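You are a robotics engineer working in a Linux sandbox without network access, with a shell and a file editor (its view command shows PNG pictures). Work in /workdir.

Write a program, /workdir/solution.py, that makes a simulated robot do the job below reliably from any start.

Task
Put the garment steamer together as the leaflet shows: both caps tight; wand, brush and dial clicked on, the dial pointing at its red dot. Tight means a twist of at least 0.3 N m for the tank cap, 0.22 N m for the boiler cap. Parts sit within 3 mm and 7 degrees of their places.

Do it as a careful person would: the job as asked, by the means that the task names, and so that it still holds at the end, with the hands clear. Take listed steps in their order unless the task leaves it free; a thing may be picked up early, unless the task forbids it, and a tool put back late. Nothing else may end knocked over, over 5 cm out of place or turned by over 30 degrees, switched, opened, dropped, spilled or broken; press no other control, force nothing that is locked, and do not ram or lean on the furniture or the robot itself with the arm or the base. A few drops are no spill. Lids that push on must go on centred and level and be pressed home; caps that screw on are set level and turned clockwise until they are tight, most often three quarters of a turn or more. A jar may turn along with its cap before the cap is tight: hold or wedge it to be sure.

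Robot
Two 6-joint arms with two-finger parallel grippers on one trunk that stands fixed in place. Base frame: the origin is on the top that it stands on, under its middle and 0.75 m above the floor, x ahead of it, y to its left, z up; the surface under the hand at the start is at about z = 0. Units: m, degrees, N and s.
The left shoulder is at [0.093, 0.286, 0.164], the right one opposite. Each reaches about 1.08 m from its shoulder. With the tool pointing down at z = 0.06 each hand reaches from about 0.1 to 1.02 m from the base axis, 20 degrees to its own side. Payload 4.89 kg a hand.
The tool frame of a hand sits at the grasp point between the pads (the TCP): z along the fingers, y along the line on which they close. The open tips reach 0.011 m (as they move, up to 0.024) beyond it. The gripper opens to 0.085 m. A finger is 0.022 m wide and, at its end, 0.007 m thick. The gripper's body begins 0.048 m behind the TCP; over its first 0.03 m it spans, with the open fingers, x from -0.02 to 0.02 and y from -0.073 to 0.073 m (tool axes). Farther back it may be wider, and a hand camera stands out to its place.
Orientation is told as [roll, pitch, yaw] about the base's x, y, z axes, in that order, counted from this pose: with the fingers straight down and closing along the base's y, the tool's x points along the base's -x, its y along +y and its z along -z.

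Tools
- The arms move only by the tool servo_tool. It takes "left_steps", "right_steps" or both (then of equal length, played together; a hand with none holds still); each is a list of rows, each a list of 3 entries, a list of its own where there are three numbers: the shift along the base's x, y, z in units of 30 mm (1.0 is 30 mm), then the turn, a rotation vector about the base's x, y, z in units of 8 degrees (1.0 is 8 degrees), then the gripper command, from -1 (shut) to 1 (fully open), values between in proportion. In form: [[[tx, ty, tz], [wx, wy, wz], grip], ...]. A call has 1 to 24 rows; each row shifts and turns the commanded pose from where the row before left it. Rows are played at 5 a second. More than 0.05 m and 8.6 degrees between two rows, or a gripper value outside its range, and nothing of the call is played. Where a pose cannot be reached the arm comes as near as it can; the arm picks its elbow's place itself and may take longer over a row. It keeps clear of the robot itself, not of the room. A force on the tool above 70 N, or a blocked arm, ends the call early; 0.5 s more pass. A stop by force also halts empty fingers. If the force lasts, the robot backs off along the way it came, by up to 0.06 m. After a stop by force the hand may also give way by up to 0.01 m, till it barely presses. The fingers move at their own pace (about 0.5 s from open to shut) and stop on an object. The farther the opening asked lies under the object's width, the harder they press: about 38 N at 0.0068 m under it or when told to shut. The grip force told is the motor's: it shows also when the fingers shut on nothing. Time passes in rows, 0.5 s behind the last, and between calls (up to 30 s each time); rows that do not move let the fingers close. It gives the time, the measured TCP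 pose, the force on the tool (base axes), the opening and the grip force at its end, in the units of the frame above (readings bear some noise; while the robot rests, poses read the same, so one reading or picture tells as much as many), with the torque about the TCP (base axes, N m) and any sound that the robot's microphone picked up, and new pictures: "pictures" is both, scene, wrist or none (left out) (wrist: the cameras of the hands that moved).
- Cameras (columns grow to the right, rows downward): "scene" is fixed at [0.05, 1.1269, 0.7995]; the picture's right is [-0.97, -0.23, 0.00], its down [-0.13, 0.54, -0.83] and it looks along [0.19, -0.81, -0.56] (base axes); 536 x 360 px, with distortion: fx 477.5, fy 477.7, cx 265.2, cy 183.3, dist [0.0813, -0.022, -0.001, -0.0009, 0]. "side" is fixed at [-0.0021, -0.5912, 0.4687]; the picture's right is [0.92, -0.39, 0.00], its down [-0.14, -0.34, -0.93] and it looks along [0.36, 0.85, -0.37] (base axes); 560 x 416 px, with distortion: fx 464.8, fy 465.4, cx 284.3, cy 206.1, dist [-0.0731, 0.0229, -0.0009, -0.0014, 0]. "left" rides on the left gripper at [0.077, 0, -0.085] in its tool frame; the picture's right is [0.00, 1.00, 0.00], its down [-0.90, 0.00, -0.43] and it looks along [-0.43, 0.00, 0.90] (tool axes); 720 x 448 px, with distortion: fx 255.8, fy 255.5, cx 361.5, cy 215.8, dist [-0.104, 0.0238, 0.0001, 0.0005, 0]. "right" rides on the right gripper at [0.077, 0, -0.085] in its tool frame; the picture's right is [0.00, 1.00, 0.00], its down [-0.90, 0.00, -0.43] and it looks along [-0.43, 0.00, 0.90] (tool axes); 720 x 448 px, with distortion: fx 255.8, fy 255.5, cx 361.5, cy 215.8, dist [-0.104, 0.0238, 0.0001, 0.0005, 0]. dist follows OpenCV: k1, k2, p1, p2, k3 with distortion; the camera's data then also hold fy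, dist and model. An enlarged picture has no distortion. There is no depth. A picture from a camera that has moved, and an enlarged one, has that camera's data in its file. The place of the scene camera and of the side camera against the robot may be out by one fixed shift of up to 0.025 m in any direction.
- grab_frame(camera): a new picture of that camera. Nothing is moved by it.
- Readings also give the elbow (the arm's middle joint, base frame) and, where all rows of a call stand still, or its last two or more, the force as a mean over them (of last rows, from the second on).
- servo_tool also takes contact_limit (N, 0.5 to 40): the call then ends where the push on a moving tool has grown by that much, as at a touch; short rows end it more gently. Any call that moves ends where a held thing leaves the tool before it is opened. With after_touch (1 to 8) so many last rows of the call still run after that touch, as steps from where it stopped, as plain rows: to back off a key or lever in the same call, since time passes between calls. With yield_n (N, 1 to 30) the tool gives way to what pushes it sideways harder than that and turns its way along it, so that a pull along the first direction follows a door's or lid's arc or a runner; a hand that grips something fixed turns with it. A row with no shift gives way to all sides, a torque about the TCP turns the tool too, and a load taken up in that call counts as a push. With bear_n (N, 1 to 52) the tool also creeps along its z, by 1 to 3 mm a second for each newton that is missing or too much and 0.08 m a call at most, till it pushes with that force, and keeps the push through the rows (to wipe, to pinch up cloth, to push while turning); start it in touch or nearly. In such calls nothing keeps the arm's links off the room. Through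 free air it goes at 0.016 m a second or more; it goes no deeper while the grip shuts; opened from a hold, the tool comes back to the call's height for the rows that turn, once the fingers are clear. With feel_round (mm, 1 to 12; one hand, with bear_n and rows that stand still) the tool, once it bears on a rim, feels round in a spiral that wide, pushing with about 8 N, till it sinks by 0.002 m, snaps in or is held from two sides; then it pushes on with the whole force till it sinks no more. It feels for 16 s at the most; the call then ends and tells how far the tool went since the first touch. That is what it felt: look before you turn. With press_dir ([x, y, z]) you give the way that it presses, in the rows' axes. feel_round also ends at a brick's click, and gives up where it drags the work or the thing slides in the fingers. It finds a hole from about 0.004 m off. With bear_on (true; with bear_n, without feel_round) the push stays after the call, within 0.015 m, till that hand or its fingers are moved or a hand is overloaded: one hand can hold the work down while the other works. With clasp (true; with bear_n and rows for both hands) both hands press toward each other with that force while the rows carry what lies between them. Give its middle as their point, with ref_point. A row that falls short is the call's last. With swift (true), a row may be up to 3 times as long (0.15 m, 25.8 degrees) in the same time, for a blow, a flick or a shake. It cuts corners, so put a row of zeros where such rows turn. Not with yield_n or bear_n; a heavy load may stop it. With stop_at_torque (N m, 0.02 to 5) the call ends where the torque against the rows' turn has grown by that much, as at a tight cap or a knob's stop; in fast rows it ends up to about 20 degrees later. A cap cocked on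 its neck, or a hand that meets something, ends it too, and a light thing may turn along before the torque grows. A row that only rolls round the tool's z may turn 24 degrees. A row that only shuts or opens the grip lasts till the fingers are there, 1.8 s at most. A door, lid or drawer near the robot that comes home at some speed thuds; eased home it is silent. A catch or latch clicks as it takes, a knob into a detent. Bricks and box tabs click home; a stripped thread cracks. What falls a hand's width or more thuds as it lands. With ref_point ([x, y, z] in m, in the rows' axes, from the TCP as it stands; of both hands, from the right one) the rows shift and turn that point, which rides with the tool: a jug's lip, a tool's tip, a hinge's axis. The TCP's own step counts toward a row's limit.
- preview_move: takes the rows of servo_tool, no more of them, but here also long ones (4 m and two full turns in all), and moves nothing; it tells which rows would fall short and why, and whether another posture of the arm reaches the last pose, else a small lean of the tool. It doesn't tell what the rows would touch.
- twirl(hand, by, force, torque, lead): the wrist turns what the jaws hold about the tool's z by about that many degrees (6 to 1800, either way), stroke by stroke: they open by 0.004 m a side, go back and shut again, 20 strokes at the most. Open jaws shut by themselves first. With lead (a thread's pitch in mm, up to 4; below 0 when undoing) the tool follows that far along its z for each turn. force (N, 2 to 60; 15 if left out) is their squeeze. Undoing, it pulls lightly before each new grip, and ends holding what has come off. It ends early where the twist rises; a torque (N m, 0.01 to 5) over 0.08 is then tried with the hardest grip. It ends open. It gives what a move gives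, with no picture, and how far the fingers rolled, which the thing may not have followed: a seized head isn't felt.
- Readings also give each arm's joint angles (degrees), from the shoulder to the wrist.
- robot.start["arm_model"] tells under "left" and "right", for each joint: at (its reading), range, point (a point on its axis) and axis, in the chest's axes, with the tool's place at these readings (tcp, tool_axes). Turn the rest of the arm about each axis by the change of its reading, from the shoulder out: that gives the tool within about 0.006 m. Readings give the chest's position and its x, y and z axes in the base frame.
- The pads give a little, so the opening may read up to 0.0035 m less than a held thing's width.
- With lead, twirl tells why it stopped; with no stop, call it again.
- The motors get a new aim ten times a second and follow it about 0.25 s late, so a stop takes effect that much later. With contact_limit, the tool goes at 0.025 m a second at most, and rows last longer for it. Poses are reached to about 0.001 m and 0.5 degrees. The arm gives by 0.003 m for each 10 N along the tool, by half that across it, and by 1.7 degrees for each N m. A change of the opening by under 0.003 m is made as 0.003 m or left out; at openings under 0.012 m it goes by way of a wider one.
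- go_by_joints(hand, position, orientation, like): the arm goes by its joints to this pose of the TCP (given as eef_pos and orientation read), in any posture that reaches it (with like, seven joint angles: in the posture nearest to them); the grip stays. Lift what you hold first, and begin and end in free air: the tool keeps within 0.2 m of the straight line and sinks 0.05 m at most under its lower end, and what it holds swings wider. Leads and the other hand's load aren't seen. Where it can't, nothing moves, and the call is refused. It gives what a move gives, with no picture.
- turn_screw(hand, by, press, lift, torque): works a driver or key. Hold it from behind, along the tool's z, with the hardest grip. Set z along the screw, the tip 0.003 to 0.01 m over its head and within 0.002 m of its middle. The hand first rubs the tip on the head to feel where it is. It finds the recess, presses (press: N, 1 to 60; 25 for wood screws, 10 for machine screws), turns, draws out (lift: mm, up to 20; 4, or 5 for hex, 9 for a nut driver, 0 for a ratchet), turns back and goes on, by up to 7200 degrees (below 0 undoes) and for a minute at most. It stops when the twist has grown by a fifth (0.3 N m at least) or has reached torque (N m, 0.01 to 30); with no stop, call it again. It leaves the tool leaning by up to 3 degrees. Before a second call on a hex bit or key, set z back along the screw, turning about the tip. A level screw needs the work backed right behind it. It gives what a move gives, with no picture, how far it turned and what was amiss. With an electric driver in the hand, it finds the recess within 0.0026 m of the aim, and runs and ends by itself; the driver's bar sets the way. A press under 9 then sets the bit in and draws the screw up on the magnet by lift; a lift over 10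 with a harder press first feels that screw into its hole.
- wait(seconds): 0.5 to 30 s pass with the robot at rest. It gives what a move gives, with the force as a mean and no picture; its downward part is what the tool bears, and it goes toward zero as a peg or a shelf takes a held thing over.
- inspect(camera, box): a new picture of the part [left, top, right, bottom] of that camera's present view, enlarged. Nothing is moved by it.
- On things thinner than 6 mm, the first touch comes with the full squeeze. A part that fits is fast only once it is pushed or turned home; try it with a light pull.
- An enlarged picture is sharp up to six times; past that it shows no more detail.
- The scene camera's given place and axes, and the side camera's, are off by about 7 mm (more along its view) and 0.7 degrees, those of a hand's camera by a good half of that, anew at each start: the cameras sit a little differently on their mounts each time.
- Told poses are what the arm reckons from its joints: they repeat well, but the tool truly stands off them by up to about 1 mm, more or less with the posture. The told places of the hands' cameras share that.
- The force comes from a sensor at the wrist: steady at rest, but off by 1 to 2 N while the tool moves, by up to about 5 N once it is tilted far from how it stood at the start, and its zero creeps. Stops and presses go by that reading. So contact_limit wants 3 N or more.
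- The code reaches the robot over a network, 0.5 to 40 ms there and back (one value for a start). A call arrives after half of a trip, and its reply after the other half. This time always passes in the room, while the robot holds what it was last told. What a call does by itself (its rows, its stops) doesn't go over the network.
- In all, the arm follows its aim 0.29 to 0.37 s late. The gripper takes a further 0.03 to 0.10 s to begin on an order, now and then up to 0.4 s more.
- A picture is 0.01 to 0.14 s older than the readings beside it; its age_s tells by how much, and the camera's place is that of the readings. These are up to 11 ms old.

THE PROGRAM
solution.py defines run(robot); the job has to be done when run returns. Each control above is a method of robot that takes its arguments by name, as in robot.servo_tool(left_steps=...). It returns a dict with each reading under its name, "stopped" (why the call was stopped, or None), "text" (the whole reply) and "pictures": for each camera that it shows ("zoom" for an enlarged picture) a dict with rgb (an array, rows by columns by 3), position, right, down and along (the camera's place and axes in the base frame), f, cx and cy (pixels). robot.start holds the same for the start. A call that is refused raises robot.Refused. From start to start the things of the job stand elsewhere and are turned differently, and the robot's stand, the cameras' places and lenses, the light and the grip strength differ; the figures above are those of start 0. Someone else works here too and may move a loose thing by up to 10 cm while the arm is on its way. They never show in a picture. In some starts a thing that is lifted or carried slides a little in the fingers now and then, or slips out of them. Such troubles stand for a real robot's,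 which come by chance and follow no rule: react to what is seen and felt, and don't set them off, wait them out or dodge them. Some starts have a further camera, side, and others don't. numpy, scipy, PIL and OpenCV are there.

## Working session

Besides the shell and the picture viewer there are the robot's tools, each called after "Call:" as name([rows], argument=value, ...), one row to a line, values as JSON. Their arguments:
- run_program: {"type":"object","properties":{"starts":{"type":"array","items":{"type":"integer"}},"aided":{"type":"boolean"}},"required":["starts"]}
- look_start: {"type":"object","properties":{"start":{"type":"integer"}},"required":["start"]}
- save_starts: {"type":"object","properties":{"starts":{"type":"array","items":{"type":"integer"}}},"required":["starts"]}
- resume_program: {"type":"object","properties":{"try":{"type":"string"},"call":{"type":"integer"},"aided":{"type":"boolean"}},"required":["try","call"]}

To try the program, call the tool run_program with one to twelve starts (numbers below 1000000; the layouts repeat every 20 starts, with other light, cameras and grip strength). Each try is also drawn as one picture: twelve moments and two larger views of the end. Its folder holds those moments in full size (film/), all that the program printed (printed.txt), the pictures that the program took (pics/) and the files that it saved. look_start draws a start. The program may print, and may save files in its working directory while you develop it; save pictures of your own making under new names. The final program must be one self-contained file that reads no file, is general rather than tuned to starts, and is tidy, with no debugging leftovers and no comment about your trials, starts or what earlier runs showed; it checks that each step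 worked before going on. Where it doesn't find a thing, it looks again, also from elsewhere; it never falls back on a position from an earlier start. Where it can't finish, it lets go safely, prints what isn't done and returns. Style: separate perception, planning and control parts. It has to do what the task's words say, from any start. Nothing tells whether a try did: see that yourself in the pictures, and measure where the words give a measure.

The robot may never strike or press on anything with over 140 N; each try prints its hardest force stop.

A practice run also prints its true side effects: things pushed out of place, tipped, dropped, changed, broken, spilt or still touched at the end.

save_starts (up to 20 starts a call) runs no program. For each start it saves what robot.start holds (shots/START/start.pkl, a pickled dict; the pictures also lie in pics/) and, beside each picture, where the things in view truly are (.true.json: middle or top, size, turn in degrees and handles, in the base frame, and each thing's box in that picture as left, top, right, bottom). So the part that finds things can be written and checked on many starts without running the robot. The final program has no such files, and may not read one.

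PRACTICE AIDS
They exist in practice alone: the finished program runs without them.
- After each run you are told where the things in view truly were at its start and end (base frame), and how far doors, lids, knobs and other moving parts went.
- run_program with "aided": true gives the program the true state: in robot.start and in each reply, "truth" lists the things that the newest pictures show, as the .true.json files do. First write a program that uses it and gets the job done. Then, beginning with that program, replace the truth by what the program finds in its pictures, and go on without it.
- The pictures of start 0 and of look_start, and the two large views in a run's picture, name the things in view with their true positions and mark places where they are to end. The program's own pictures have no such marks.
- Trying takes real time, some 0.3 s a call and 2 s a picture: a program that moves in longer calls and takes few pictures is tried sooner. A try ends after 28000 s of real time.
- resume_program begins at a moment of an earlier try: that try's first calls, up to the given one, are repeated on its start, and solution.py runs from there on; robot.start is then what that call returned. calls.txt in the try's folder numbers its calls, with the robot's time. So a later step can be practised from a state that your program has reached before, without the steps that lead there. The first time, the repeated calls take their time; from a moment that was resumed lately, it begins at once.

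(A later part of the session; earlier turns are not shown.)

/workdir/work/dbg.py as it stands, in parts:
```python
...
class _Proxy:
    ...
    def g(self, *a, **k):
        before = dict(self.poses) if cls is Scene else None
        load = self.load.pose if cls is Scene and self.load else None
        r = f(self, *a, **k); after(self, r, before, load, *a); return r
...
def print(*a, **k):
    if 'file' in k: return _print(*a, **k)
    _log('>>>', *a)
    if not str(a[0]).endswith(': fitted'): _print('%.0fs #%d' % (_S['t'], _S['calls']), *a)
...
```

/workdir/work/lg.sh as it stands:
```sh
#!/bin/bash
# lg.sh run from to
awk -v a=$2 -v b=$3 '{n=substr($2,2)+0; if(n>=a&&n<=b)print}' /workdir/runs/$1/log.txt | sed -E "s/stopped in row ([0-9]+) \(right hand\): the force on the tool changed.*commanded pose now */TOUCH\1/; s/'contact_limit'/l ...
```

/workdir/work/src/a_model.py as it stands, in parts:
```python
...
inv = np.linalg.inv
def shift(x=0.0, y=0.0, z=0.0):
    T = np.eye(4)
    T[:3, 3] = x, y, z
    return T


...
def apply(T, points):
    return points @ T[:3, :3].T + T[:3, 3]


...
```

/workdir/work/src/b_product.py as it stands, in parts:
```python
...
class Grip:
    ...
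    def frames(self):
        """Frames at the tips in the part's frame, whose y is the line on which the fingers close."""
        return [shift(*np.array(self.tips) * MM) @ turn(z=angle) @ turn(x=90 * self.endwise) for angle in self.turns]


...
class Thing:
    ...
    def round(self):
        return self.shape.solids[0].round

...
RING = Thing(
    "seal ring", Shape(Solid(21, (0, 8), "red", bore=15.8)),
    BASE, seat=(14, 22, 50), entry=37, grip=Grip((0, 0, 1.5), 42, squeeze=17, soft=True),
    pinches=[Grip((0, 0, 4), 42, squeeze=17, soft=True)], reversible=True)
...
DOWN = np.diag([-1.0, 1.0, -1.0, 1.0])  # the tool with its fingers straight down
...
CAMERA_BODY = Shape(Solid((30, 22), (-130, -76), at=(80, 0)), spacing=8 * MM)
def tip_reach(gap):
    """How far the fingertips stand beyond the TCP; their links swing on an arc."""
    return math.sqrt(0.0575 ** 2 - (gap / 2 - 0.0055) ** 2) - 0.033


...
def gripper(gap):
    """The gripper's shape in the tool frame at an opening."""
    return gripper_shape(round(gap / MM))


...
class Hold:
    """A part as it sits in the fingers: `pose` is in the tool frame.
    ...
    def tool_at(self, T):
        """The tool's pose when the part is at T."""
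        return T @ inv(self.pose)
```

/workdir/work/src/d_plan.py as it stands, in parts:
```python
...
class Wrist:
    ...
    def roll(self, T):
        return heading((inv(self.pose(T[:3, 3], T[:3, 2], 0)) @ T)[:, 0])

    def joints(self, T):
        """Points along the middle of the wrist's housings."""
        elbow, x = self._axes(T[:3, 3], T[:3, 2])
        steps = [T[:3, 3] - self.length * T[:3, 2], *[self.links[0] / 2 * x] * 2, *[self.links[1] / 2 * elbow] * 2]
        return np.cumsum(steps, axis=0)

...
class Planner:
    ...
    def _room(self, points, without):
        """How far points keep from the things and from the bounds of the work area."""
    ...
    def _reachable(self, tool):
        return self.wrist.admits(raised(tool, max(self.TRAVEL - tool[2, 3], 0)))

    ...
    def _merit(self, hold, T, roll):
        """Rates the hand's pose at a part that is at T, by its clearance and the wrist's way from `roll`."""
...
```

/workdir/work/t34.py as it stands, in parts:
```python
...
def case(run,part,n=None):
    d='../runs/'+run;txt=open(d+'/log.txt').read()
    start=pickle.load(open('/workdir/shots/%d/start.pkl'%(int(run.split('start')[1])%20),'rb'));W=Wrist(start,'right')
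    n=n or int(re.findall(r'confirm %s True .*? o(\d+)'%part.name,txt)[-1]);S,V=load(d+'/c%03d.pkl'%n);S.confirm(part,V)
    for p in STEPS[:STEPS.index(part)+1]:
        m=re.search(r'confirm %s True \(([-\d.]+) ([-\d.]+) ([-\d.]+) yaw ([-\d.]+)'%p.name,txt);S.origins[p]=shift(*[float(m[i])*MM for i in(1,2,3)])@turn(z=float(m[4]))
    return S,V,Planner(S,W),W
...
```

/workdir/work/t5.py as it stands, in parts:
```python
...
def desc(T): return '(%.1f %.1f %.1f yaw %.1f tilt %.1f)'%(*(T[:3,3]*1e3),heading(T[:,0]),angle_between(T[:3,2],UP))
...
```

Call:
run_program(starts=[141,131,132,134,139,142])

```text
start 141: the program ran to its end; ended at 265 s after 135 calls; force stops 0; side effects: none; picture: runs/049_start141/film.png
truly, at the start (base frame, m): steamer base middle [0.322, 0.104, 0.036], turned 71.0 degrees; limescale trap middle [0.245, 0.328, 0.032], turned -90.0 degrees; seal ring middle [0.221, -0.084, 0.008], turned -92.0 degrees; water tank middle [0.415, 0.3, 0.045], turned -90.0 degrees; filter cartridge middle [0.33, 0.326, 0.039], turned -90.0 degrees; boiler cap middle [0.293, -0.086, 0.022], turned -92.0 degrees; steam dial middle [0.211, 0.282, 0.012], turned -140.0 degrees; tank cap middle [0.285, 0.28, 0.02], turned -90.0 degrees; steam wand middle [0.429, -0.09, 0.072], turned -92.0 degrees; fabric brush middle [0.361, -0.088, 0.013], turned -92.0 degrees; front flap middle [0.575, 0.523, 0.379], turned to 0.0 degrees (shut 0.0, open 90.0); front flap middle [0.57, 0.533, 0.295], turned to 0.0 degrees (shut 0.0, open 90.0); front flap middle [0.569, 0.506, 0.462], turned to 0.0 degrees (shut 0.0, open 90.0); front flap middle [0.572, 0.537, 0.211], turned to 0.0 degrees (shut 0.0, open 90.0); front flap middle [0.569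, 0.498, 0.546], turned to 0.0 degrees (shut 0.0, open 90.0); mailer box lid middle [0.718, 0.533, 0.334], turned to -0.0 degrees (shut 0.0, open 112.0)
truly, at the end (base frame, m): steamer base middle [0.322, 0.103, 0.036], turned 71.0 degrees; limescale trap middle [0.307, 0.123, 0.06], turned -108.0 degrees; seal ring middle [0.306, 0.123, 0.054], turned -94.0 degrees; water tank middle [0.415, 0.3, 0.045], turned -90.0 degrees; filter cartridge middle [0.33, 0.326, 0.039], turned -90.0 degrees; boiler cap middle [0.293, -0.086, 0.022], turned -92.0 degrees; steam dial middle [0.211, 0.282, 0.012], turned -140.0 degrees; tank cap middle [0.285, 0.28, 0.02], turned -90.0 degrees; steam wand middle [0.429, -0.09, 0.072], turned -92.0 degrees; fabric brush middle [0.361, -0.088, 0.013], turned -92.0 degrees; tank tray middle [0.325, 0.3, 0.012], turned -90.0 degrees; wand tray middle [0.329, -0.087, 0.011], turned -92.0 degrees; front flap middle [0.579, 0.165, 0.127], turned to 0.0 degrees (shut 0.0, open 90.0); front flap middle [0.573, 0.166, 0.043], turned to 0.0 degrees (shut 0.0, open 90.0); steamer leaflet middle [0.69, 0.108, 0.3], turned -90.0 degrees; bagged navy top middle [0.317, 0.527, 0.032], turned -88.0 degrees
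truly, parts that move: front flap turns from 0 (shut) to 90 (open) degrees: 0 at the start, 0 to 0 on the way, 0 at the end; front flap turns from 0 (shut) to 90 (open) degrees: 0 at the start, 0 to 0 on the way, 0 at the end; front flap turns from 0 (shut) to 90 (open) degrees: 0 at the start, 0 to 0 on the way, 0 at the end; front flap turns from 0 (shut) to 90 (open) degrees: 0 at the start, 0 to 0 on the way, 0 at the end; front flap turns from 0 (shut) to 90 (open) degrees: 0 at the start, 0 to 0 on the way, 0 at the end; mailer box lid turns from 0 (shut) to 112 (open) degrees: -0 at the start, -0 to -0 on the way, -0 at the end; front flap turns from 0 (shut) to 90 (open) degrees: 0 at the start, 0 to 0 on the way, 0 at the end; front flap turns from 0 (shut) to 90 (open) degrees: 0 at the start, 0 to 0 on the way, 0 at the end
limescale trap fitted
115s #76 seal ring: it is not properly in the fingers
197s #104 seal ring: it is not properly in the fingers
seal ring fitted
265s #135 Not done: boiler cap, dial, water tank, filter, tank cap, wand, brush

start 131: the program ran to its end; ended at 318 s after 162 calls; force stops 0; side effects: none; picture: runs/049_start131/film.png
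truly, at the start (base frame, m): steamer base middle [0.206, 0.009, 0.036], turned 173.0 degrees; limescale trap middle [0.245, 0.228, 0.032], turned -90.0 degrees; seal ring middle [0.224, -0.187, 0.008], turned -90.0 degrees; water tank middle [0.415, 0.2, 0.045], turned -90.0 degrees; filter cartridge middle [0.33, 0.226, 0.039], turned -90.0 degrees; boiler cap middle [0.296, -0.188, 0.022], turned -90.0 degrees; steam dial middle [0.211, 0.182, 0.012], turned -140.0 degrees; tank cap middle [0.285, 0.18, 0.02], turned -90.0 degrees; steam wand middle [0.432, -0.188, 0.072], turned -90.0 degrees; fabric brush middle [0.364, -0.188, 0.013], turned -90.0 degrees; steamer leaflet middle [0.69, 0.008, 0.3], turned -90.0 degrees; front flap middle [0.579, 0.065, 0.127], turned to 0.0 degrees (shut 0.0, open 90.0); dust flap middle [0.73, -0.103, 0.132], turned to 0.0 degrees (shut 0.0, open 60.0); front flap middle [0.57, 0.433, 0.295], turned to 0.0 degrees (shut 0.0, open 90.0); front flap middle [0.575, 0.423, 0.379], turned to 0.0 degrees (shut 0.0, open 90.0); ribbon middle [0.661, -0.175, 0.001], its own corners [[0.726, -0.146, 0.001], [0.725, -0.197, 0.001], [0.72, -0.215, 0.001], [0.728, -0.164, 0.001]], 100% lying open
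truly, at the end (base frame, m): steamer base middle [0.203, 0.008, 0.036], turned 172.0 degrees; limescale trap middle [0.186, -0.011, 0.06], turned -98.0 degrees; seal ring middle [0.187, -0.011, 0.054], turned -71.0 degrees; water tank middle [0.415, 0.2, 0.045], turned -90.0 degrees; filter cartridge middle [0.33, 0.226, 0.039], turned -90.0 degrees; boiler cap middle [0.296, -0.188, 0.022], turned -90.0 degrees; steam dial middle [0.211, 0.182, 0.012], turned -140.0 degrees; tank cap middle [0.285, 0.18, 0.02], turned -90.0 degrees; steam wand middle [0.432, -0.188, 0.072], turned -90.0 degrees; fabric brush middle [0.364, -0.188, 0.013], turned -90.0 degrees; wand tray middle [0.332, -0.188, 0.011], turned -90.0 degrees; tank tray middle [0.325, 0.2, 0.012], turned -90.0 degrees; front flap middle [0.579, 0.065, 0.127], turned to 0.0 degrees (shut 0.0, open 90.0); front flap middle [0.573, 0.066, 0.043], turned to 0.0 degrees (shut 0.0, open 90.0)
truly, parts that move: front flap turns from 0 (shut) to 90 (open) degrees: 0 at the start, 0 to 0 on the way, 0 at the end; dust flap turns from 0 (shut) to 60 (open) degrees: 0 at the start, 0 to 0 on the way, 0 at the end; front flap turns from 0 (shut) to 90 (open) degrees: 0 at the start, 0 to 0 on the way, 0 at the end; front flap turns from 0 (shut) to 90 (open) degrees: 0 at the start, 0 to 0 on the way, 0 at the end; front flap turns from 0 (shut) to 90 (open) degrees: 0 at the start, 0 to 0 on the way, 0 at the end; front flap turns from 0 (shut) to 90 (open) degrees: 0 at the start, 0 to 0 on the way, 0 at the end; front flap turns from 0 (shut) to 90 (open) degrees: 0 at the start, 0 to 0 on the way, 0 at the end; front flap turns from 0 (shut) to 90 (open) degrees: 0 at the start, 0 to 0 on the way, 0 at the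 end
limescale trap fitted
102s #66 seal ring: it is not properly in the fingers
176s #106 seal ring: it is not properly in the fingers
234s #130 seal ring: stopped in row 3 (right hand): the held thing left the tool; the commanded pose is now the measured one
238s #132 seal ring: it is not properly in the fingers
seal ring fitted
318s #162 Not done: boiler cap, dial, water tank, filter, tank cap, wand, brush

start 132: the program ran to its end; ended at 216 s after 134 calls; force stops 0; side effects: none; picture: runs/049_start132/film.png
truly, at the start (base frame, m): steamer base middle [0.271, 0.086, 0.036], turned -101.0 degrees; limescale trap middle [0.245, 0.328, 0.032], turned -90.0 degrees; seal ring middle [0.224, -0.112, 0.008], turned -47.0 degrees; water tank middle [0.415, 0.3, 0.045], turned -90.0 degrees; filter cartridge middle [0.33, 0.326, 0.039], turned -90.0 degrees; boiler cap middle [0.289, -0.1, 0.022], turned -90.0 degrees; steam dial middle [0.211, 0.282, 0.012], turned -140.0 degrees; tank cap middle [0.285, 0.28, 0.02], turned -90.0 degrees; steam wand middle [0.425, -0.1, 0.072], turned -90.0 degrees; fabric brush middle [0.357, -0.1, 0.013], turned -90.0 degrees; front flap middle [0.575, 0.523, 0.379], turned to 0.0 degrees (shut 0.0, open 90.0); front flap middle [0.57, 0.533, 0.295], turned to 0.0 degrees (shut 0.0, open 90.0); front flap middle [0.569, 0.506, 0.462], turned to 0.0 degrees (shut 0.0, open 90.0); front flap middle [0.572, 0.537, 0.211], turned to 0.0 degrees (shut 0.0, open 90.0); front flap middle [0.569, 0.498, 0.546], turned to 0.0 degrees (shut 0.0, open 90.0); steamer leaflet middle [0.687, 0.106, 0.3], turned -91.0 degrees
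truly, at the end (base frame, m): steamer base middle [0.271, 0.086, 0.036], turned -101.0 degrees; limescale trap middle [0.29, 0.068, 0.06], turned -102.0 degrees; seal ring middle [0.289, 0.068, 0.054], turned -7.0 degrees; water tank middle [0.415, 0.3, 0.045], turned -90.0 degrees; filter cartridge middle [0.33, 0.326, 0.039], turned -90.0 degrees; boiler cap middle [0.289, -0.1, 0.022], turned -90.0 degrees; steam dial middle [0.211, 0.282, 0.012], turned -140.0 degrees; tank cap middle [0.285, 0.28, 0.02], turned -90.0 degrees; steam wand middle [0.425, -0.1, 0.072], turned -90.0 degrees; fabric brush middle [0.357, -0.1, 0.013], turned -90.0 degrees; wand tray middle [0.325, -0.1, 0.011], turned -90.0 degrees; tank tray middle [0.325, 0.3, 0.012], turned -90.0 degrees; front flap middle [0.578, 0.165, 0.127], turned to 0.0 degrees (shut 0.0, open 90.0); front flap middle [0.571, 0.166, 0.043], turned to 0.0 degrees (shut 0.0, open 90.0); steamer leaflet middle [0.687, 0.106, 0.3], turned -91.0 degrees; bagged black top middle [0.307, -0.334, 0.014], turned -92.0 degrees
truly, parts that move: front flap turns from 0 (shut) to 90 (open) degrees: 0 at the start, 0 to 0 on the way, 0 at the end; front flap turns from 0 (shut) to 90 (open) degrees: 0 at the start, 0 to 0 on the way, 0 at the end; front flap turns from 0 (shut) to 90 (open) degrees: 0 at the start, 0 to 0 on the way, 0 at the end; front flap turns from 0 (shut) to 90 (open) degrees: 0 at the start, 0 to 0 on the way, 0 at the end; front flap turns from 0 (shut) to 90 (open) degrees: 0 at the start, 0 to 0 on the way, 0 at the end; mailer box lid turns from 0 (shut) to 112 (open) degrees: -0 at the start, -0 to -0 on the way, -0 at the end; front flap turns from 0 (shut) to 90 (open) degrees: 0 at the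 start, 0 to 0 on the way, 0 at the end; front flap turns from 0 (shut) to 90 (open) degrees: 0 at the start, 0 to 0 on the way, 0 at the end
limescale trap fitted
112s #72 seal ring: it has slid too far in the fingers
151s #105 seal ring: it is not properly in the fingers
seal ring fitted
216s #134 Not done: boiler cap, dial, water tank, filter, tank cap, wand, brush

start 134: the program ran to its end; ended at 374 s after 201 calls; force stops 0; side effects: none; picture: runs/049_start134/film.png
truly, at the start (base frame, m): steamer base middle [0.259, 0.1, 0.036], turned 74.0 degrees; limescale trap middle [0.245, 0.328, 0.032], turned -90.0 degrees; seal ring middle [0.227, -0.09, 0.008], turned -89.0 degrees; water tank middle [0.415, 0.3, 0.045], turned -90.0 degrees; filter cartridge middle [0.33, 0.326, 0.039], turned -90.0 degrees; boiler cap middle [0.299, -0.089, 0.022], turned -89.0 degrees; steam dial middle [0.211, 0.282, 0.012], turned -140.0 degrees; tank cap middle [0.285, 0.28, 0.02], turned -90.0 degrees; steam wand middle [0.435, -0.087, 0.072], turned -89.0 degrees; fabric brush middle [0.366, -0.088, 0.013], turned -89.0 degrees; steamer leaflet middle [0.69, 0.108, 0.3], turned -90.0 degrees; front flap middle [0.57, 0.533, 0.295], turned to 0.0 degrees (shut 0.0, open 90.0); front flap middle [0.572, 0.537, 0.211], turned to 0.0 degrees (shut 0.0, open 90.0); front flap middle [0.575, 0.523, 0.379], turned to 0.0 degrees (shut 0.0, open 90.0); front flap middle [0.578, 0.54, 0.127], turned to 0.0 degrees (shut 0.0, open 90.0); dust flap middle [0.73, -0.003, 0.132], turned to 0.0 degrees (shut 0.0, open 60.0)
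truly, at the end (base frame, m): steamer base middle [0.258, 0.1, 0.036], turned 74.0 degrees; limescale trap middle [0.452, 0.188, 0.028], turned -42.0 degrees; seal ring middle [0.242, 0.12, 0.054], turned -75.0 degrees; water tank middle [0.415, 0.3, 0.045], turned -90.0 degrees; filter cartridge middle [0.33, 0.326, 0.039], turned -90.0 degrees; boiler cap middle [0.299, -0.089, 0.022], turned -89.0 degrees; steam dial middle [0.211, 0.282, 0.012], turned -140.0 degrees; tank cap middle [0.285, 0.28, 0.02], turned -90.0 degrees; steam wand middle [0.435, -0.087, 0.072], turned -89.0 degrees; fabric brush middle [0.366, -0.088, 0.013], turned -89.0 degrees; tank tray middle [0.325, 0.3, 0.012], turned -90.0 degrees; wand tray middle [0.335, -0.088, 0.011], turned -89.0 degrees; front flap middle [0.579, 0.165, 0.127], turned to 0.0 degrees (shut 0.0, open 90.0); front flap middle [0.573, 0.166, 0.043], turned to 0.0 degrees (shut 0.0, open 90.0); bagged navy top middle [0.317, 0.527, 0.032], turned -88.0 degrees
truly, parts that move: front flap turns from 0 (shut) to 90 (open) degrees: 0 at the start, 0 to 0 on the way, 0 at the end; front flap turns from 0 (shut) to 90 (open) degrees: 0 at the start, 0 to 0 on the way, 0 at the end; front flap turns from 0 (shut) to 90 (open) degrees: 0 at the start, 0 to 0 on the way, 0 at the end; front flap turns from 0 (shut) to 90 (open) degrees: 0 at the start, 0 to 0 on the way, 0 at the end; dust flap turns from 0 (shut) to 60 (open) degrees: 0 at the start, 0 to 0 on the way, 0 at the end; front flap turns from 0 (shut) to 90 (open) degrees: 0 at the start, 0 to 0 on the way, 0 at the end; front flap turns from 0 (shut) to 90 (open) degrees: 0 at the start, 0 to 0 on the way, 0 at the end; front flap turns from 0 (shut)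 to 90 (open) degrees: 0 at the start, 0 to 0 on the way, 0 at the end
limescale trap fitted
99s #65 seal ring: stopped in row 6 (right hand): the held thing left the tool; the commanded pose is now the measured one
173s #104 seal ring: it is not properly in the fingers
302s #164 seal ring: it does not go on
seal ring fitted
374s #201 Not done: boiler cap, dial, water tank, filter, tank cap, wand, brush

start 139: the program ran to its end; ended at 188 s after 108 calls; force stops 0; side effects: none; picture: runs/049_start139/film.png
truly, at the start (base frame, m): steamer base middle [0.317, 0.107, 0.036], turned 154.0 degrees; limescale trap middle [0.245, 0.328, 0.032], turned -90.0 degrees; seal ring middle [0.223, -0.084, 0.008], turned -87.0 degrees; water tank middle [0.415, 0.3, 0.045], turned -90.0 degrees; filter cartridge middle [0.33, 0.326, 0.039], turned -90.0 degrees; boiler cap middle [0.295, -0.081, 0.022], turned -87.0 degrees; steam dial middle [0.211, 0.282, 0.012], turned -140.0 degrees; tank cap middle [0.285, 0.28, 0.02], turned -90.0 degrees; steam wand middle [0.431, -0.074, 0.072], turned -87.0 degrees; fabric brush middle [0.363, -0.077, 0.013], turned -87.0 degrees; front flap middle [0.575, 0.523, 0.379], turned to 0.0 degrees (shut 0.0, open 90.0); front flap middle [0.57, 0.533, 0.295], turned to 0.0 degrees (shut 0.0, open 90.0); front flap middle [0.569, 0.506, 0.462], turned to 0.0 degrees (shut 0.0, open 90.0); steamer leaflet middle [0.69, 0.108, 0.3], turned -90.0 degrees; front flap middle [0.572, 0.537, 0.211], turned to 0.0 degrees (shut 0.0, open 90.0); front flap middle [0.579, 0.165, 0.127], turned to 0.0 degrees (shut 0.0, open 90.0)
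truly, at the end (base frame, m): steamer base middle [0.317, 0.107, 0.036], turned 154.0 degrees; limescale trap middle [0.295, 0.093, 0.06], turned -109.0 degrees; seal ring middle [0.295, 0.093, 0.054], turned -102.0 degrees; water tank middle [0.415, 0.3, 0.045], turned -90.0 degrees; filter cartridge middle [0.33, 0.326, 0.039], turned -90.0 degrees; boiler cap middle [0.295, -0.081, 0.022], turned -87.0 degrees; steam dial middle [0.211, 0.282, 0.012], turned -140.0 degrees; tank cap middle [0.285, 0.28, 0.02], turned -90.0 degrees; steam wand middle [0.431, -0.074, 0.072], turned -87.0 degrees; fabric brush middle [0.363, -0.077, 0.013], turned -87.0 degrees; wand tray middle [0.331, -0.079, 0.011], turned -87.0 degrees; tank tray middle [0.325, 0.3, 0.012], turned -90.0 degrees; front flap middle [0.579, 0.165, 0.127], turned to 0.0 degrees (shut 0.0, open 90.0); front flap middle [0.573, 0.166, 0.043], turned to 0.0 degrees (shut 0.0, open 90.0); steamer leaflet middle [0.69, 0.108, 0.3], turned -90.0 degrees; ribbon middle [0.661, -0.075, 0.001], its own corners [[0.726, -0.046, 0.001], [0.725, -0.098, 0.001], [0.72, -0.115, 0.001], [0.728, -0.064, 0.001]], 100% lying open
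truly, parts that move: front flap turns from 0 (shut) to 90 (open) degrees: 0 at the start, 0 to 0 on the way, 0 at the end; front flap turns from 0 (shut) to 90 (open) degrees: 0 at the start, 0 to 0 on the way, 0 at the end; front flap turns from 0 (shut) to 90 (open) degrees: 0 at the start, 0 to 0 on the way, 0 at the end; front flap turns from 0 (shut) to 90 (open) degrees: 0 at the start, 0 to 0 on the way, 0 at the end; front flap turns from 0 (shut) to 90 (open) degrees: 0 at the start, 0 to 0 on the way, 0 at the end; front flap turns from 0 (shut) to 90 (open) degrees: 0 at the start, 0 to 0 on the way, 0 at the end; front flap turns from 0 (shut) to 90 (open) degrees: 0 at the start, 0 to 0 on the way, 0 at the end; mailer box lid turns from 0 (shut) to 112 (open) degrees: -0 at the start, -0 to -0 on the way, -0 at the end
limescale trap fitted
115s #77 seal ring: it is not properly in the fingers
seal ring fitted
188s #108 Not done: boiler cap, dial, water tank, filter, tank cap, wand, brush

start 142: the program ran to its end; ended at 300 s after 158 calls; force stops 0; side effects: none; picture: runs/049_start142/film.png
truly, at the start (base frame, m): steamer base middle [0.294, 0.108, 0.036], turned -108.0 degrees; limescale trap middle [0.245, 0.328, 0.032], turned -90.0 degrees; seal ring middle [0.217, -0.1, 0.008], turned -90.0 degrees; water tank middle [0.415, 0.3, 0.045], turned -90.0 degrees; filter cartridge middle [0.33, 0.326, 0.039], turned -90.0 degrees; boiler cap middle [0.289, -0.1, 0.022], turned -90.0 degrees; steam dial middle [0.211, 0.282, 0.012], turned -140.0 degrees; tank cap middle [0.285, 0.28, 0.02], turned -90.0 degrees; steam wand middle [0.425, -0.1, 0.072], turned -90.0 degrees; fabric brush middle [0.357, -0.1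, 0.013], turned -90.0 degrees; front flap middle [0.57, 0.533, 0.295], turned to 0.0 degrees (shut 0.0, open 90.0); front flap middle [0.575, 0.523, 0.379], turned to 0.0 degrees (shut 0.0, open 90.0); front flap middle [0.572, 0.537, 0.211], turned to 0.0 degrees (shut 0.0, open 90.0); front flap middle [0.569, 0.506, 0.462], turned to 0.0 degrees (shut 0.0, open 90.0); front flap middle [0.578, 0.54, 0.127], turned to 0.0 degrees (shut 0.0, open 90.0); steamer leaflet middle [0.69, 0.108, 0.3], turned -90.0 degrees
truly, at the end (base frame, m): steamer base middle [0.294, 0.109, 0.036], turned -108.0 degrees; limescale trap middle [0.312, 0.09, 0.06], turned -114.0 degrees; seal ring middle [0.31, 0.089, 0.054], turned -67.0 degrees; water tank middle [0.415, 0.3, 0.045], turned -90.0 degrees; filter cartridge middle [0.33, 0.326, 0.039], turned -90.0 degrees; boiler cap middle [0.289, -0.1, 0.022], turned -90.0 degrees; steam dial middle [0.211, 0.282, 0.012], turned -140.0 degrees; tank cap middle [0.285, 0.28, 0.02], turned -90.0 degrees; steam wand middle [0.425, -0.1, 0.072], turned -90.0 degrees; fabric brush middle [0.357, -0.1, 0.013], turned -90.0 degrees; wand tray middle [0.325, -0.1, 0.011], turned -90.0 degrees; tank tray middle [0.325, 0.3, 0.012], turned -90.0 degrees; front flap middle [0.579, 0.165, 0.127], turned to 0.0 degrees (shut 0.0, open 90.0); front flap middle [0.573, 0.166, 0.043], turned to 0.0 degrees (shut 0.0, open 90.0); steamer leaflet middle [0.69, 0.108, 0.3], turned -90.0 degrees; ribbon middle [0.661, -0.075, 0.001], its own corners [[0.726, -0.046, 0.001], [0.725, -0.098, 0.001], [0.72, -0.115, 0.001], [0.728, -0.064, 0.001]], 100% lying open
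truly, parts that move: front flap turns from 0 (shut) to 90 (open) degrees: 0 at the start, 0 to 0 on the way, 0 at the end; front flap turns from 0 (shut) to 90 (open) degrees: 0 at the start, 0 to 0 on the way, 0 at the end; front flap turns from 0 (shut) to 90 (open) degrees: 0 at the start, 0 to 0 on the way, 0 at the end; front flap turns from 0 (shut) to 90 (open) degrees: 0 at the start, 0 to 0 on the way, 0 at the end; front flap turns from 0 (shut) to 90 (open) degrees: 0 at the start, 0 to 0 on the way, 0 at the end; front flap turns from 0 (shut) to 90 (open) degrees: 0 at the start, 0 to 0 on the way, 0 at the end; front flap turns from 0 (shut) to 90 (open) degrees: 0 at the start, 0 to 0 on the way, 0 at the end; front flap turns from 0 (shut) to 90 (open) degrees: 0 at the start, 0 to 0 on the way, 0 at the end
70s #37 limescale trap: stopped in row 6 (right hand): the held thing left the tool; the commanded pose is now the measured one
limescale trap fitted
174s #102 seal ring: it is not properly in the fingers
236s #129 seal ring: it is not properly in the fingers
seal ring fitted
300s #158 Not done: boiler cap, dial, water tank, filter, tank cap, wand, brush
```

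```bash
cd /workdir/work; f() { ./lg.sh ../runs/049_start$1 $2 $3 175 | grep -v "\. servo [0-9]* \[.*,2[78][0-9]\.[0-9]\] " | grep -v "survey\|host"; echo; }; f 141 90 135; f 134 118 201
```

```text
 133.3 #91 found seal ring (306.7 126.0 70.4 yaw 116.9 tilt 38.4) 0.66
 166.9 #93 . servo 4 [360.0,152.7,149.6] [0.2,0.0,26.5] F [-0.5,-0.3,-0.3] Tz 0.02 gap 25.2 0.1 
 166.9 #94 confirm seal ring True (306.7 126.3 69.9 yaw 116.9 tilt 38.4) [0.73] o17 [1.3,19.8,38.4,0.0]
 168.2 #95 . servo 1 [359.9,152.6,149.1] [0.2,0.0,26.5] F [-0.4,-0.4,0.2] Tz 0.01 gap 53.2 0.0 
 169.7 #96 . servo 4 [322.4,134.6,149.7] [-0.9,20.1,26.9] F [-0.8,0.1,-1.6] Tz 0.02 gap 53.2 0.1 
 170.6 #97 . servo 1 [323.1,135.1,114.7] [-0.9,20.3,26.4] F [-0.7,0.5,-1.3] Tz 0.05 gap 53.2 0.1 
 170.6 #98 confirm seal ring True (306.9 126.5 69.1 yaw 118.1 tilt 38.4) [0.69,0.72] o18 [1.6,19.0,38.4,0.0]
 172.3 #99 . servo 4 {lim: 6} [317.5,132.0,96.9] [-0.9,20.3,27.7] F [-0.7,0.2,-1.4] Tz 0.05 gap 53.2 0.1 
 173.3 #100 . servo 1 [316.7,134.5,98.7] [-0.3,20.2,27.8] F [-3.7,7.0,1.7] Tz -0.04 gap 26.4 4.3 
 176.6 #101 . servo 13 {lim: 15} [297.2,121.9,109.2] [0.2,-18.2,28.0] F [1.0,-0.5,0.1] Tz 0.03 gap 25.2 0.1 
 178.0 #102 . servo 11 {lim: 5} [297.4,122.2,104.3] [0.1,-18.2,28.0] F [1.1,-0.9,1.2] Tz 0.05 gap 25.2 0.8 TOUCH4l
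 195.3 #103 . servo 2 {'bear_n': 12,'feel_round': 4,'press_dir': [0,0,-1]} [297.6,123.7,100.4] [0.3,-18.8,30.8] F [1.9,2.8,8.5] Tz 0.09 gap 25.2 0.4 the right tool went since 
 197.2 #104 . servo 6 {lim: 10} [296.7,121.9,121.2] [0.0,-18.4,30.9] F [1.4,0.0,0.0] Tz 0.02 gap 25.2 0.1 
 197.2 #104 >>> seal ring: it is not properly in the fingers
 199.6 #105 . servo 9 {lim: 10} [286.6,115.0,158.9] [0.0,-18.4,30.9] F [0.7,-0.4,0.1] Tz 0.02 gap 25.2 0.1 
 212.0 #119 found seal ring (306.0 124.1 66.3 yaw 69.7 tilt 29.4) 0.7
 245.8 #121 . servo 4 [341.6,77.0,142.5] [-0.1,0.0,-53.4] F [-0.1,-0.3,0.4] Tz 0.03 gap 25.2 0.0 
 245.8 #122 confirm seal ring True (306.4 124.2 65.6 yaw 69.8 tilt 29.4) [0.78] o20 [1.6,15.5,29.4,0.0]
 247.4 #123 . servo 1 [341.7,77.0,142.6] [-0.1,0.0,-53.4] F [-0.1,-0.3,0.5] Tz 0.03 gap 53.2 0.0 
 249.1 #124 . servo 5 [326.6,116.1,142.8] [-14.4,25.7,-53.1] F [-1.1,-2.3,-2.9] Tz -0.14 gap 53.2 0.2 
 249.9 #125 . servo 1 [326.4,115.9,103.7] [-14.5,25.8,-53.1] F [-0.9,-1.7,-2.7] Tz -0.09 gap 53.2 0.0 
 249.9 #126 confirm seal ring True (306.2 124.3 65.9 yaw 69.1 tilt 29.4) [0.73,0.69] o21 [1.4,15.8,29.4,0.0]
 251.7 #127 . servo 4 {lim: 6} [317.5,118.9,87.7] [-14.5,25.7,-54.1] F [-0.7,-1.9,-2.8] Tz -0.08 gap 53.2 0.1 
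 252.7 #128 . servo 1 [317.3,118.7,88.1] [-14.5,25.7,-54.1] F [-2.3,-2.9,-0.9] Tz -0.06 gap 41.3 29.6 
 255.4 #129 . servo 10 {lim: 15} [305.6,125.3,102.1] [-0.1,-0.1,-51.1] F [-0.1,-0.7,-0.6] Tz 0.0 gap 41.3 29.9 
 256.9 #130 . servo 11 {lim: 5} [305.5,125.3,96.0] [-0.1,-0.1,-51.1] F [-0.7,-0.1,-0.2] Tz 0.03 gap 41.3 29.4 TOUCH5l
 260.9 #131 . servo 2 {'bear_n': 12,'feel_round': 4,'press_dir': [0,0,-1]} [305.5,123.5,74.4] [0.0,-0.4,-51.1] F [-0.3,0.2,0.8] Tz 0.01 gap 40.8 29.5 the right tool went since
 261.9 #132 . servo 1 [305.5,123.5,74.3] [0.0,-0.4,-51.1] F [-0.4,-0.2,-0.1] Tz 0.02 gap 52.8 0.1 
 263.0 #133 . servo 2 [305.5,123.2,95.4] [0.0,-0.4,-51.1] F [0.1,0.5,-0.6] Tz 0.0 gap 52.8 0.0 
 263.0 #134 confirm seal ring True (305.9 123.7 48.9 yaw 71.5 tilt 0.0) [0.84] o23 [0.7,-1.3,0.0,0.0]
 264.6 #135 . servo 2 [305.5,123.7,144.9] [0.1,-0.3,-51.1] F [0.1,0.2,-0.7] Tz 0.0 gap 52.8 0.0 
 264.6 #135 >>> Not done: boiler cap,dial,water tank,filter,tank cap,wand,brush

 186.7 #118 found seal ring (242.5 119.1 65.8 yaw -54.6 tilt 24.8) 0.6
 220.4 #120 . servo 4 [278.1,161.1,141.9] [0.0,0.2,49.4] F [0.0,-0.4,0.0] Tz 0.0 gap 25.2 0.1 
 220.4 #121 confirm seal ring True (242.6 119.1 65.8 yaw -53.9 tilt 24.8) [0.82] o20 [0.5,15.5,24.8,0.0]
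 221.6 #122 . servo 1 [278.1,161.1,141.6] [0.0,0.2,49.4] F [0.1,-0.2,0.2] Tz 0.0 gap 53.3 0.1 
 222.6 #123 . servo 2 [236.0,115.4,141.3] [-3.3,-6.8,50.0] F [0.2,0.2,-0.1] Tz 0.01 gap 53.3 0.0 
 223.4 #124 . servo 1 [236.2,115.9,113.6] [-3.3,-6.6,50.0] F [0.0,-0.5,0.0] Tz 0.01 gap 53.3 0.1 
 223.4 #125 confirm seal ring True (242.5 119.1 66.8 yaw -53.6 tilt 24.8) [0.77,0.79] o21 [0.4,16.6,24.8,0.0]
 225.0 #126 . servo 4 {lim: 6} [238.3,116.2,95.8] [-3.3,-6.6,50.5] F [0.1,-0.2,-0.5] Tz 0.02 gap 53.3 0.1 
 227.1 #127 . servo 1 [239.5,115.8,98.4] [-3.5,-6.7,50.3] F [3.7,-2.5,3.6] Tz -0.05 gap 29.2 10.1 
 229.5 #128 . servo 9 {lim: 15} [247.8,126.0,108.5] [0.0,17.7,51.2] F [0.9,0.4,0.3] Tz -0.03 gap 25.2 0.0 
 231.2 #129 . servo 11 {lim: 5} [248.7,126.2,97.9] [0.0,17.7,51.2] F [1.0,0.9,0.1] Tz -0.01 gap 25.2 0.0 TOUCH6l
 237.8 #130 . servo 2 {'bear_n': 12,'feel_round': 4,'press_dir': [0,0,-1]} [248.8,128.4,94.3] [-1.0,17.9,48.9] F [2.5,0.5,1.5] Tz -0.03 gap 26.3 5.2 the right tool went since 
 239.6 #131 . servo 6 {lim: 10} [248.5,128.1,118.6] [-1.0,17.9,48.9] F [1.0,0.6,-0.7] Tz -0.04 gap 26.3 5.0 
 240.7 #132 . servo 1 [248.4,128.2,141.6] [-1.0,17.9,48.9] F [1.2,0.8,-0.7] Tz -0.05 gap 26.3 4.8 
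 242.1 #133 . servo 4 [293.1,176.5,142.8] [-0.2,0.1,48.6] F [-0.6,0.3,-0.3] Tz 0.0 gap 26.3 5.1 
 242.9 #134 . servo 1 [292.9,176.8,132.2] [-0.2,0.1,48.6] F [0.5,0.4,0.1] Tz 0.01 gap 26.3 5.3 
 242.9 #136 load seal ring 0.0 moved [0.0,0.0,0.0] rot [-0.0,0.0,-0.0] depth 4.9 (293.4 177.2 100.4 yaw -55.7 tilt 17.8) o22 
 244.5 #137 . servo 1 [293.0,176.7,141.7] [-0.2,0.2,48.6] F [-0.1,-0.2,-0.4] Tz -0.01 gap 26.3 5.1 
 246.1 #138 . servo 4 [247.4,126.3,142.3] [-0.1,17.9,48.6] F [0.8,0.8,-0.7] Tz -0.01 gap 26.3 5.3 
 247.0 #139 . servo 1 [247.8,126.3,126.9] [-0.1,17.9,48.6] F [0.4,0.4,0.7] Tz -0.01 gap 26.3 5.2 
 247.0 #140 load seal ring 0.0 moved [0.0,0.0,0.0] rot [-0.0,0.0,-0.0] depth 4.9 (241.8 119.5 96.4 yaw -56.4 tilt 0.1) o24 
 249.2 #142 . servo 3 {lim: 5} [247.7,126.3,120.6] [-0.1,17.9,48.6] F [0.9,0.4,0.4] Tz -0.02 gap 26.3 5.3 
 251.8 #143 . servo 15 {lim: 5} [248.6,126.4,96.7] [-0.1,17.8,48.5] F [2.9,3.8,-0.2] Tz -0.04 gap 26.3 5.1 TOUCH10
 257.3 #144 . servo 2 {'bear_n': 12,'feel_round': 4,'press_dir': [0,0,-1]} [249.1,128.2,94.1] [-0.9,18.0,47.2] F [1.9,0.8,1.1] Tz -0.01 gap 26.3 6.1 the right tool went since 
 260.3 #145 . servo 12 {lim: 8} [248.6,127.9,127.9] [-0.8,18.1,47.2] F [1.3,1.0,-1.0] Tz -0.04 gap 26.3 5.5 
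 261.2 #147 . servo 1 [247.8,126.0,127.2] [0.0,17.8,48.6] F [1.8,1.4,-0.7] Tz -0.04 gap 26.3 5.2 
 261.2 #148 load seal ring 0.0 moved [0.0,0.0,0.0] rot [-0.0,0.0,-0.0] depth 4.9 (241.8 119.2 96.7 yaw -56.4 tilt 0.1) o26 
 264.5 #150 . servo 3 {lim: 5} [247.9,125.6,121.0] [0.0,17.8,48.6] F [1.2,1.5,-0.3] Tz 0.0 gap 26.3 5.5 
 267.3 #151 . servo 15 {lim: 5} [248.4,126.3,95.2] [0.0,17.7,48.6] F [2.3,3.6,-0.3] Tz -0.03 gap 26.3 5.6 TOUCH11
 278.8 #152 . servo 2 {'bear_n': 12,'feel_round': 4,'press_dir': [0,0,-1]} [248.3,128.3,94.1] [-1.0,17.8,45.4] F [2.0,0.8,1.3] Tz -0.02 gap 26.3 5.9 the right tool went since 
 281.9 #153 . servo 12 {lim: 8} [247.9,128.2,127.4] [-1.0,17.8,45.4] F [1.4,0.8,-0.5] Tz -0.05 gap 26.3 5.4 
 282.7 #155 . servo 1 [247.9,128.1,137.7] [-1.0,17.8,45.4] F [1.4,0.9,-0.9] Tz -0.04 gap 26.3 5.8 
 283.5 #156 . servo 1 [247.4,126.1,138.0] [0.2,17.7,48.4] F [1.2,1.1,0.4] Tz -0.03 gap 26.3 5.5 
 284.4 #157 . servo 1 [247.3,126.1,127.7] [0.2,17.7,48.3] F [1.3,0.4,0.2] Tz -0.04 gap 26.3 6.0 
 284.4 #158 load seal ring 0.0 moved [0.0,0.0,0.0] rot [-0.0,0.0,-0.0] depth 4.9 (241.3 119.5 97.2 yaw -56.8 tilt 0.3) o28 
 287.8 #160 . servo 3 {lim: 5} [247.4,126.1,120.2] [0.2,17.7,48.8] F [1.3,0.6,0.0] Tz -0.03 gap 26.3 6.0 
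 290.6 #161 . servo 15 {lim: 5} [247.5,127.3,94.6] [0.2,17.7,48.8] F [1.0,2.2,0.5] Tz -0.03 gap 26.3 6.1 TOUCH11
 299.0 #162 . servo 2 {'bear_n': 12,'feel_round': 4,'press_dir': [0,0,-1]} [250.3,128.0,94.7] [1.2,18.0,49.0] F [0.3,2.2,1.1] Tz -0.03 gap 26.3 5.1 the right tool went since t
 302.1 #163 . servo 12 {lim: 8} [250.5,127.8,127.9] [1.1,17.9,48.9] F [0.6,0.3,-0.2] Tz -0.04 gap 26.3 5.2 
 302.1 #164 >>> seal ring: it does not go on
 304.5 #165 . servo 9 {lim: 10} [259.4,137.0,165.2] [1.1,17.9,48.9] F [1.4,0.2,-0.2] Tz -0.06 gap 26.3 5.1 
 306.6 #166 . servo 6 {lim: 10} [259.4,136.9,191.3] [1.1,17.9,48.9] F [0.8,1.0,-0.6] Tz -0.02 gap 26.3 5.1 
 308.9 #167 . servo 8 [448.2,199.3,191.2] [-0.2,17.7,104.8] F [0.7,-0.2,-1.0] Tz -0.04 gap 26.3 4.7 
 310.7 #168 . servo 6 [448.6,199.7,52.7] [-0.3,17.8,104.7] F [0.6,-0.4,5.6] Tz -0.03 gap 26.3 6.0 
 310.7 #169 load seal ring 0.0 moved [0.0,0.0,0.0] rot [-0.0,0.0,-0.0] depth 4.9 (451.0 191.0 22.2 yaw -0.2 tilt 0.3) o30 
 312.0 #170 . servo 1 [448.8,199.1,44.4] [-0.3,17.8,104.7] F [1.0,0.2,5.0] Tz -0.04 gap 25.9 4.9 
 313.2 #171 . servo 7 {lim: 4} [448.6,199.5,40.2] [-0.2,17.7,104.7] F [1.0,-0.2,-0.1] Tz -0.05 gap 25.9 4.4 TOUCH3l
 314.2 #172 . servo 1 [448.8,199.4,41.0] [-0.2,17.7,104.7] F [0.9,0.2,-0.4] Tz -0.05 gap 53.6 0.1 
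 315.2 #173 . servo 2 [445.8,204.6,58.9] [-0.2,17.7,104.8] F [1.2,-0.4,-0.5] Tz -0.06 gap 53.6 0.2 
 316.4 #174 . servo 2 [446.4,204.8,111.3] [-0.1,17.9,104.8] F [1.4,0.2,-0.9] Tz -0.09 gap 53.6 0.0 
 317.9 #175 . servo 4 [434.8,244.6,111.1] [0.0,0.6,105.4] F [0.3,-0.3,-0.2] Tz -0.01 gap 53.6 0.1 
 317.9 #176 confirm seal ring False (450.0 190.0 7.7 yaw 0.0 tilt 0.0) [0.0] o31 
 330.9 #189 found seal ring (242.8 119.8 48.9 yaw -105.8 tilt 0.0) 0.61
 364.7 #191 . servo 5 [292.5,147.4,111.8] [-0.1,0.2,29.2] F [0.1,-0.1,0.4] Tz 0.01 gap 53.6 0.0 
 364.7 #192 confirm seal ring True (242.7 119.9 49.4 yaw -105.8 tilt 0.0) [0.91] o33 [1.4,-0.9,0.0,0.0]
 366.0 #193 . servo 2 [243.1,120.6,112.1] [-0.1,0.0,29.2] F [1.0,0.5,0.2] Tz 0.0 gap 53.6 0.1 
 366.8 #194 . servo 1 [242.9,119.5,93.0] [-0.1,0.2,29.2] F [0.2,0.5,0.5] Tz 0.01 gap 53.6 0.1 
 366.8 #195 confirm seal ring True (242.8 119.9 49.2 yaw -105.8 tilt 0.0) [0.9,0.76] o34 [1.4,-1.1,0.0,0.0]
 368.4 #196 . servo 4 {lim: 6} [242.7,119.9,75.1] [-0.1,0.1,29.2] F [0.2,-0.1,0.2] Tz 0.01 gap 53.6 0.0 
 369.8 #197 . servo 1 [242.7,119.9,75.1] [-0.1,0.1,29.2] F [0.3,0.1,0.7] Tz 0.0 gap 40.7 31.2 
 370.9 #198 . servo 1 [242.7,119.9,75.0] [-0.1,0.1,29.2] F [0.3,-0.1,0.7] Tz 0.01 gap 52.9 0.0 
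 371.9 #199 . servo 2 [242.7,119.6,94.9] [-0.1,0.1,29.2] F [0.1,0.0,-0.1] Tz -0.01 gap 52.9 0.0 
 371.9 #200 confirm seal ring True (243.1 119.1 49.4 yaw 74.1 tilt 0.0) [0.76] o36 [1.3,-1.0,0.0,0.0]
 374.0 #201 . servo 2 [242.5,119.7,145.0] [-0.1,0.1,29.2] F [0.4,0.0,-0.5] Tz -0.01 gap 52.9 0.1 
 374.0 #201 >>> Not done: boiler cap,dial,water tank,filter,tank cap,wand,brush
```

```bash
cd /workdir/work; cat > t40.py <<'E'
import sys;sys.argv=['x']
from t34 import *
for run,n in (('049_start141',17),('049_start134',20)):
    S,V,P,W=case(run,RING,n);T=S.poses[RING];g=RING.grip
    print(run,desc(T),T[:3,2].round(2))
    for frame in g.frames()[::2]:
        h=Hold(RING,g,inv(frame@DOWN@shift(z=-tip_reach(g.held_gap))));tool=h.tool_at(T)
        pts=apply(tool,gripper(g.open_gap).skin);cam=apply(tool,CAMERA_BODY.skin)
        print('  slant %.2f roll %4.0f'%(tool[2,1],W.roll(tool)),'fingers %.1f cam %.1f joints %.1f'%(P._room(pts,RING)*1e3,P._room(cam,RING)*1e3,(P._room(W.joints(tool),None)-W.RADIUS)*1e3),'x %.0f'%(W.joints(tool)[:,0].min()*1e3),P._reachable(tool),'merit %.1f'%P._merit(h,T,0))
E
python3 t40.py; for s in 131 142; do grep -n "found seal\|>>>\|gap [234][0-9]\.[0-9] [0-9]*\.[0-9] $" ../runs/049_start$s/log.txt | grep -B1 -A0 "XXXX"; done; grep -h "servo 1  .*gap [2-4][0-9]\.[0-9] \([4-9]\|[1-3][0-9]\)\.[0-9] $" ../runs/049_start1{31,32,39,42}/log.txt | grep -v ", [234][0-9]\.[0-9]\] \[" | cut -c1-150
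```

```text
049_start141 (306.7 126.3 69.9 yaw 116.8 tilt 38.4) [0.55 0.29 0.78]
  slant 0.62 roll  -73 fingers 1.4 cam 70.2 joints -2.6 x 399 True merit -inf
  slant 0.54 roll -103 fingers -1.0 cam 58.1 joints -2.6 x 399 True merit -inf
  slant 0.32 roll -133 fingers -0.8 cam 41.9 joints -2.6 x 399 True merit -inf
  slant 0.01 roll -163 fingers 4.0 cam 31.0 joints -2.6 x 399 True merit -inf
  slant -0.30 roll  167 fingers 7.4 cam 22.1 joints -2.6 x 399 True merit -inf
  slant -0.53 roll  137 fingers 1.3 cam 27.8 joints -2.6 x 399 True merit -inf
  slant -0.62 roll  107 fingers 1.4 cam 59.7 joints -2.6 x 399 True merit -inf
  slant -0.54 roll   77 fingers -1.0 cam 69.4 joints -2.6 x 399 True merit -inf
  slant -0.32 roll   47 fingers -0.8 cam 203.7 joints -2.6 x 399 True merit -inf
  slant -0.01 roll   17 fingers 4.0 cam 188.1 joints -2.6 x 399 True merit -inf
  slant 0.30 roll  -13 fingers 7.4 cam 165.7 joints -2.6 x 399 True merit -inf
  slant 0.53 roll  -43 fingers 1.3 cam 70.8 joints -2.6 x 399 True merit -inf
049_start134 (242.6 119.1 65.8 yaw -54.6 tilt 24.8) [-0.31 -0.28  0.91]
  slant 0.42 roll  115 fingers 0.4 cam 67.3 joints 256.3 x 116 True merit -inf
  slant 0.39 roll   85 fingers -1.3 cam 66.4 joints 256.3 x 116 True merit -inf
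  slant 0.25 roll   55 fingers -0.3 cam 61.5 joints 256.3 x 116 True merit -inf
  slant 0.05 roll   25 fingers 6.2 cam 46.9 joints 256.3 x 116 True merit -inf
  slant -0.16 roll   -5 fingers 10.0 cam 47.7 joints 256.3 x 116 True merit -inf
  slant -0.33 roll  -35 fingers 5.9 cam 58.5 joints 256.3 x 116 True merit -inf
  slant -0.42 roll  -65 fingers 0.4 cam 67.2 joints 256.3 x 116 True merit -inf
  slant -0.39 roll  -95 fingers -1.3 cam 70.3 joints 256.3 x 116 True merit -inf
  slant -0.25 roll -125 fingers -0.3 cam 237.6 joints 256.3 x 116 True merit -inf
  slant -0.05 roll -155 fingers 6.2 cam 248.3 joints 256.3 x 116 True merit -inf
  slant 0.16 roll  175 fingers 10.0 cam 284.7 joints 256.3 x 116 False merit -inf
  slant 0.33 roll  145 fingers 5.9 cam 76.1 joints 256.3 x 116 True merit -inf
 172.8 #101     . servo 1  [188.8, -10.4, 124.4] [-0.2, 0.2, 8.1] F [-0.2, -0.2, -0.2] Tz 0.02 gap 23.2 6.4 
 174.4 #104     . servo 1  [190.3, -8.8, 118.1] [-0.2, 0.2, 8.1] F [-0.3, 0.5, -0.2] Tz 0.01 gap 23.2 6.8 
 232.0 #129     . servo 1  [190.7, 0.6, 97.4] [18.0, 12.7, 122.1] F [-8.9, -1.6, 11.7] Tz -0.14 gap 29.2 19.3 
 290.3 #155     . servo 1  [192.4, 5.8, 84.3] [-9.7, 36.5, 63.1] F [-2.0, 1.5, 0.5] Tz -0.03 gap 40.8 36.2 
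 112.3 #71     . servo 1  [289.0, 66.5, 123.3] [-0.1, -0.1, 53.7] F [0.0, 0.4, -0.4] Tz 0.02 gap 25.7 4.6 
 147.1 #100     . servo 1  [288.9, 67.5, 123.7] [-0.1, 0.1, 38.7] F [0.3, 0.6, -0.6] Tz 0.01 gap 24.5 4.4 
 205.9 #128     . servo 1  [300.4, 53.8, 85.7] [-11.6, 35.8, -69.8] F [1.6, -0.1, -0.3] Tz 0.13 gap 41.8 35.1 
 173.1 #101     . servo 1  [292.5, 82.4, 87.7] [16.6, 23.8, -63.7] F [-1.1, -1.3, 2.0] Tz -0.01 gap 41.8 33.7 
 172.4 #100     . servo 1  [313.7, 88.9, 117.4] [0.0, -0.1, 36.8] F [0.6, 0.3, 0.0] Tz 0.01 gap 24.8 4.2 
 228.0 #125     . servo 1  [324.6, 84.6, 99.4] [-1.2, 19.1, -5.7] F [1.5, -12.8, 11.8] Tz 0.28 gap 25.2 10.0 
 290.2 #152     . servo 1  [320.7, 101.8, 86.8] [-0.3, 35.1, 52.5] F [1.3, -1.5, 0.1] Tz 0.12 gap 41.9 33.0 
```

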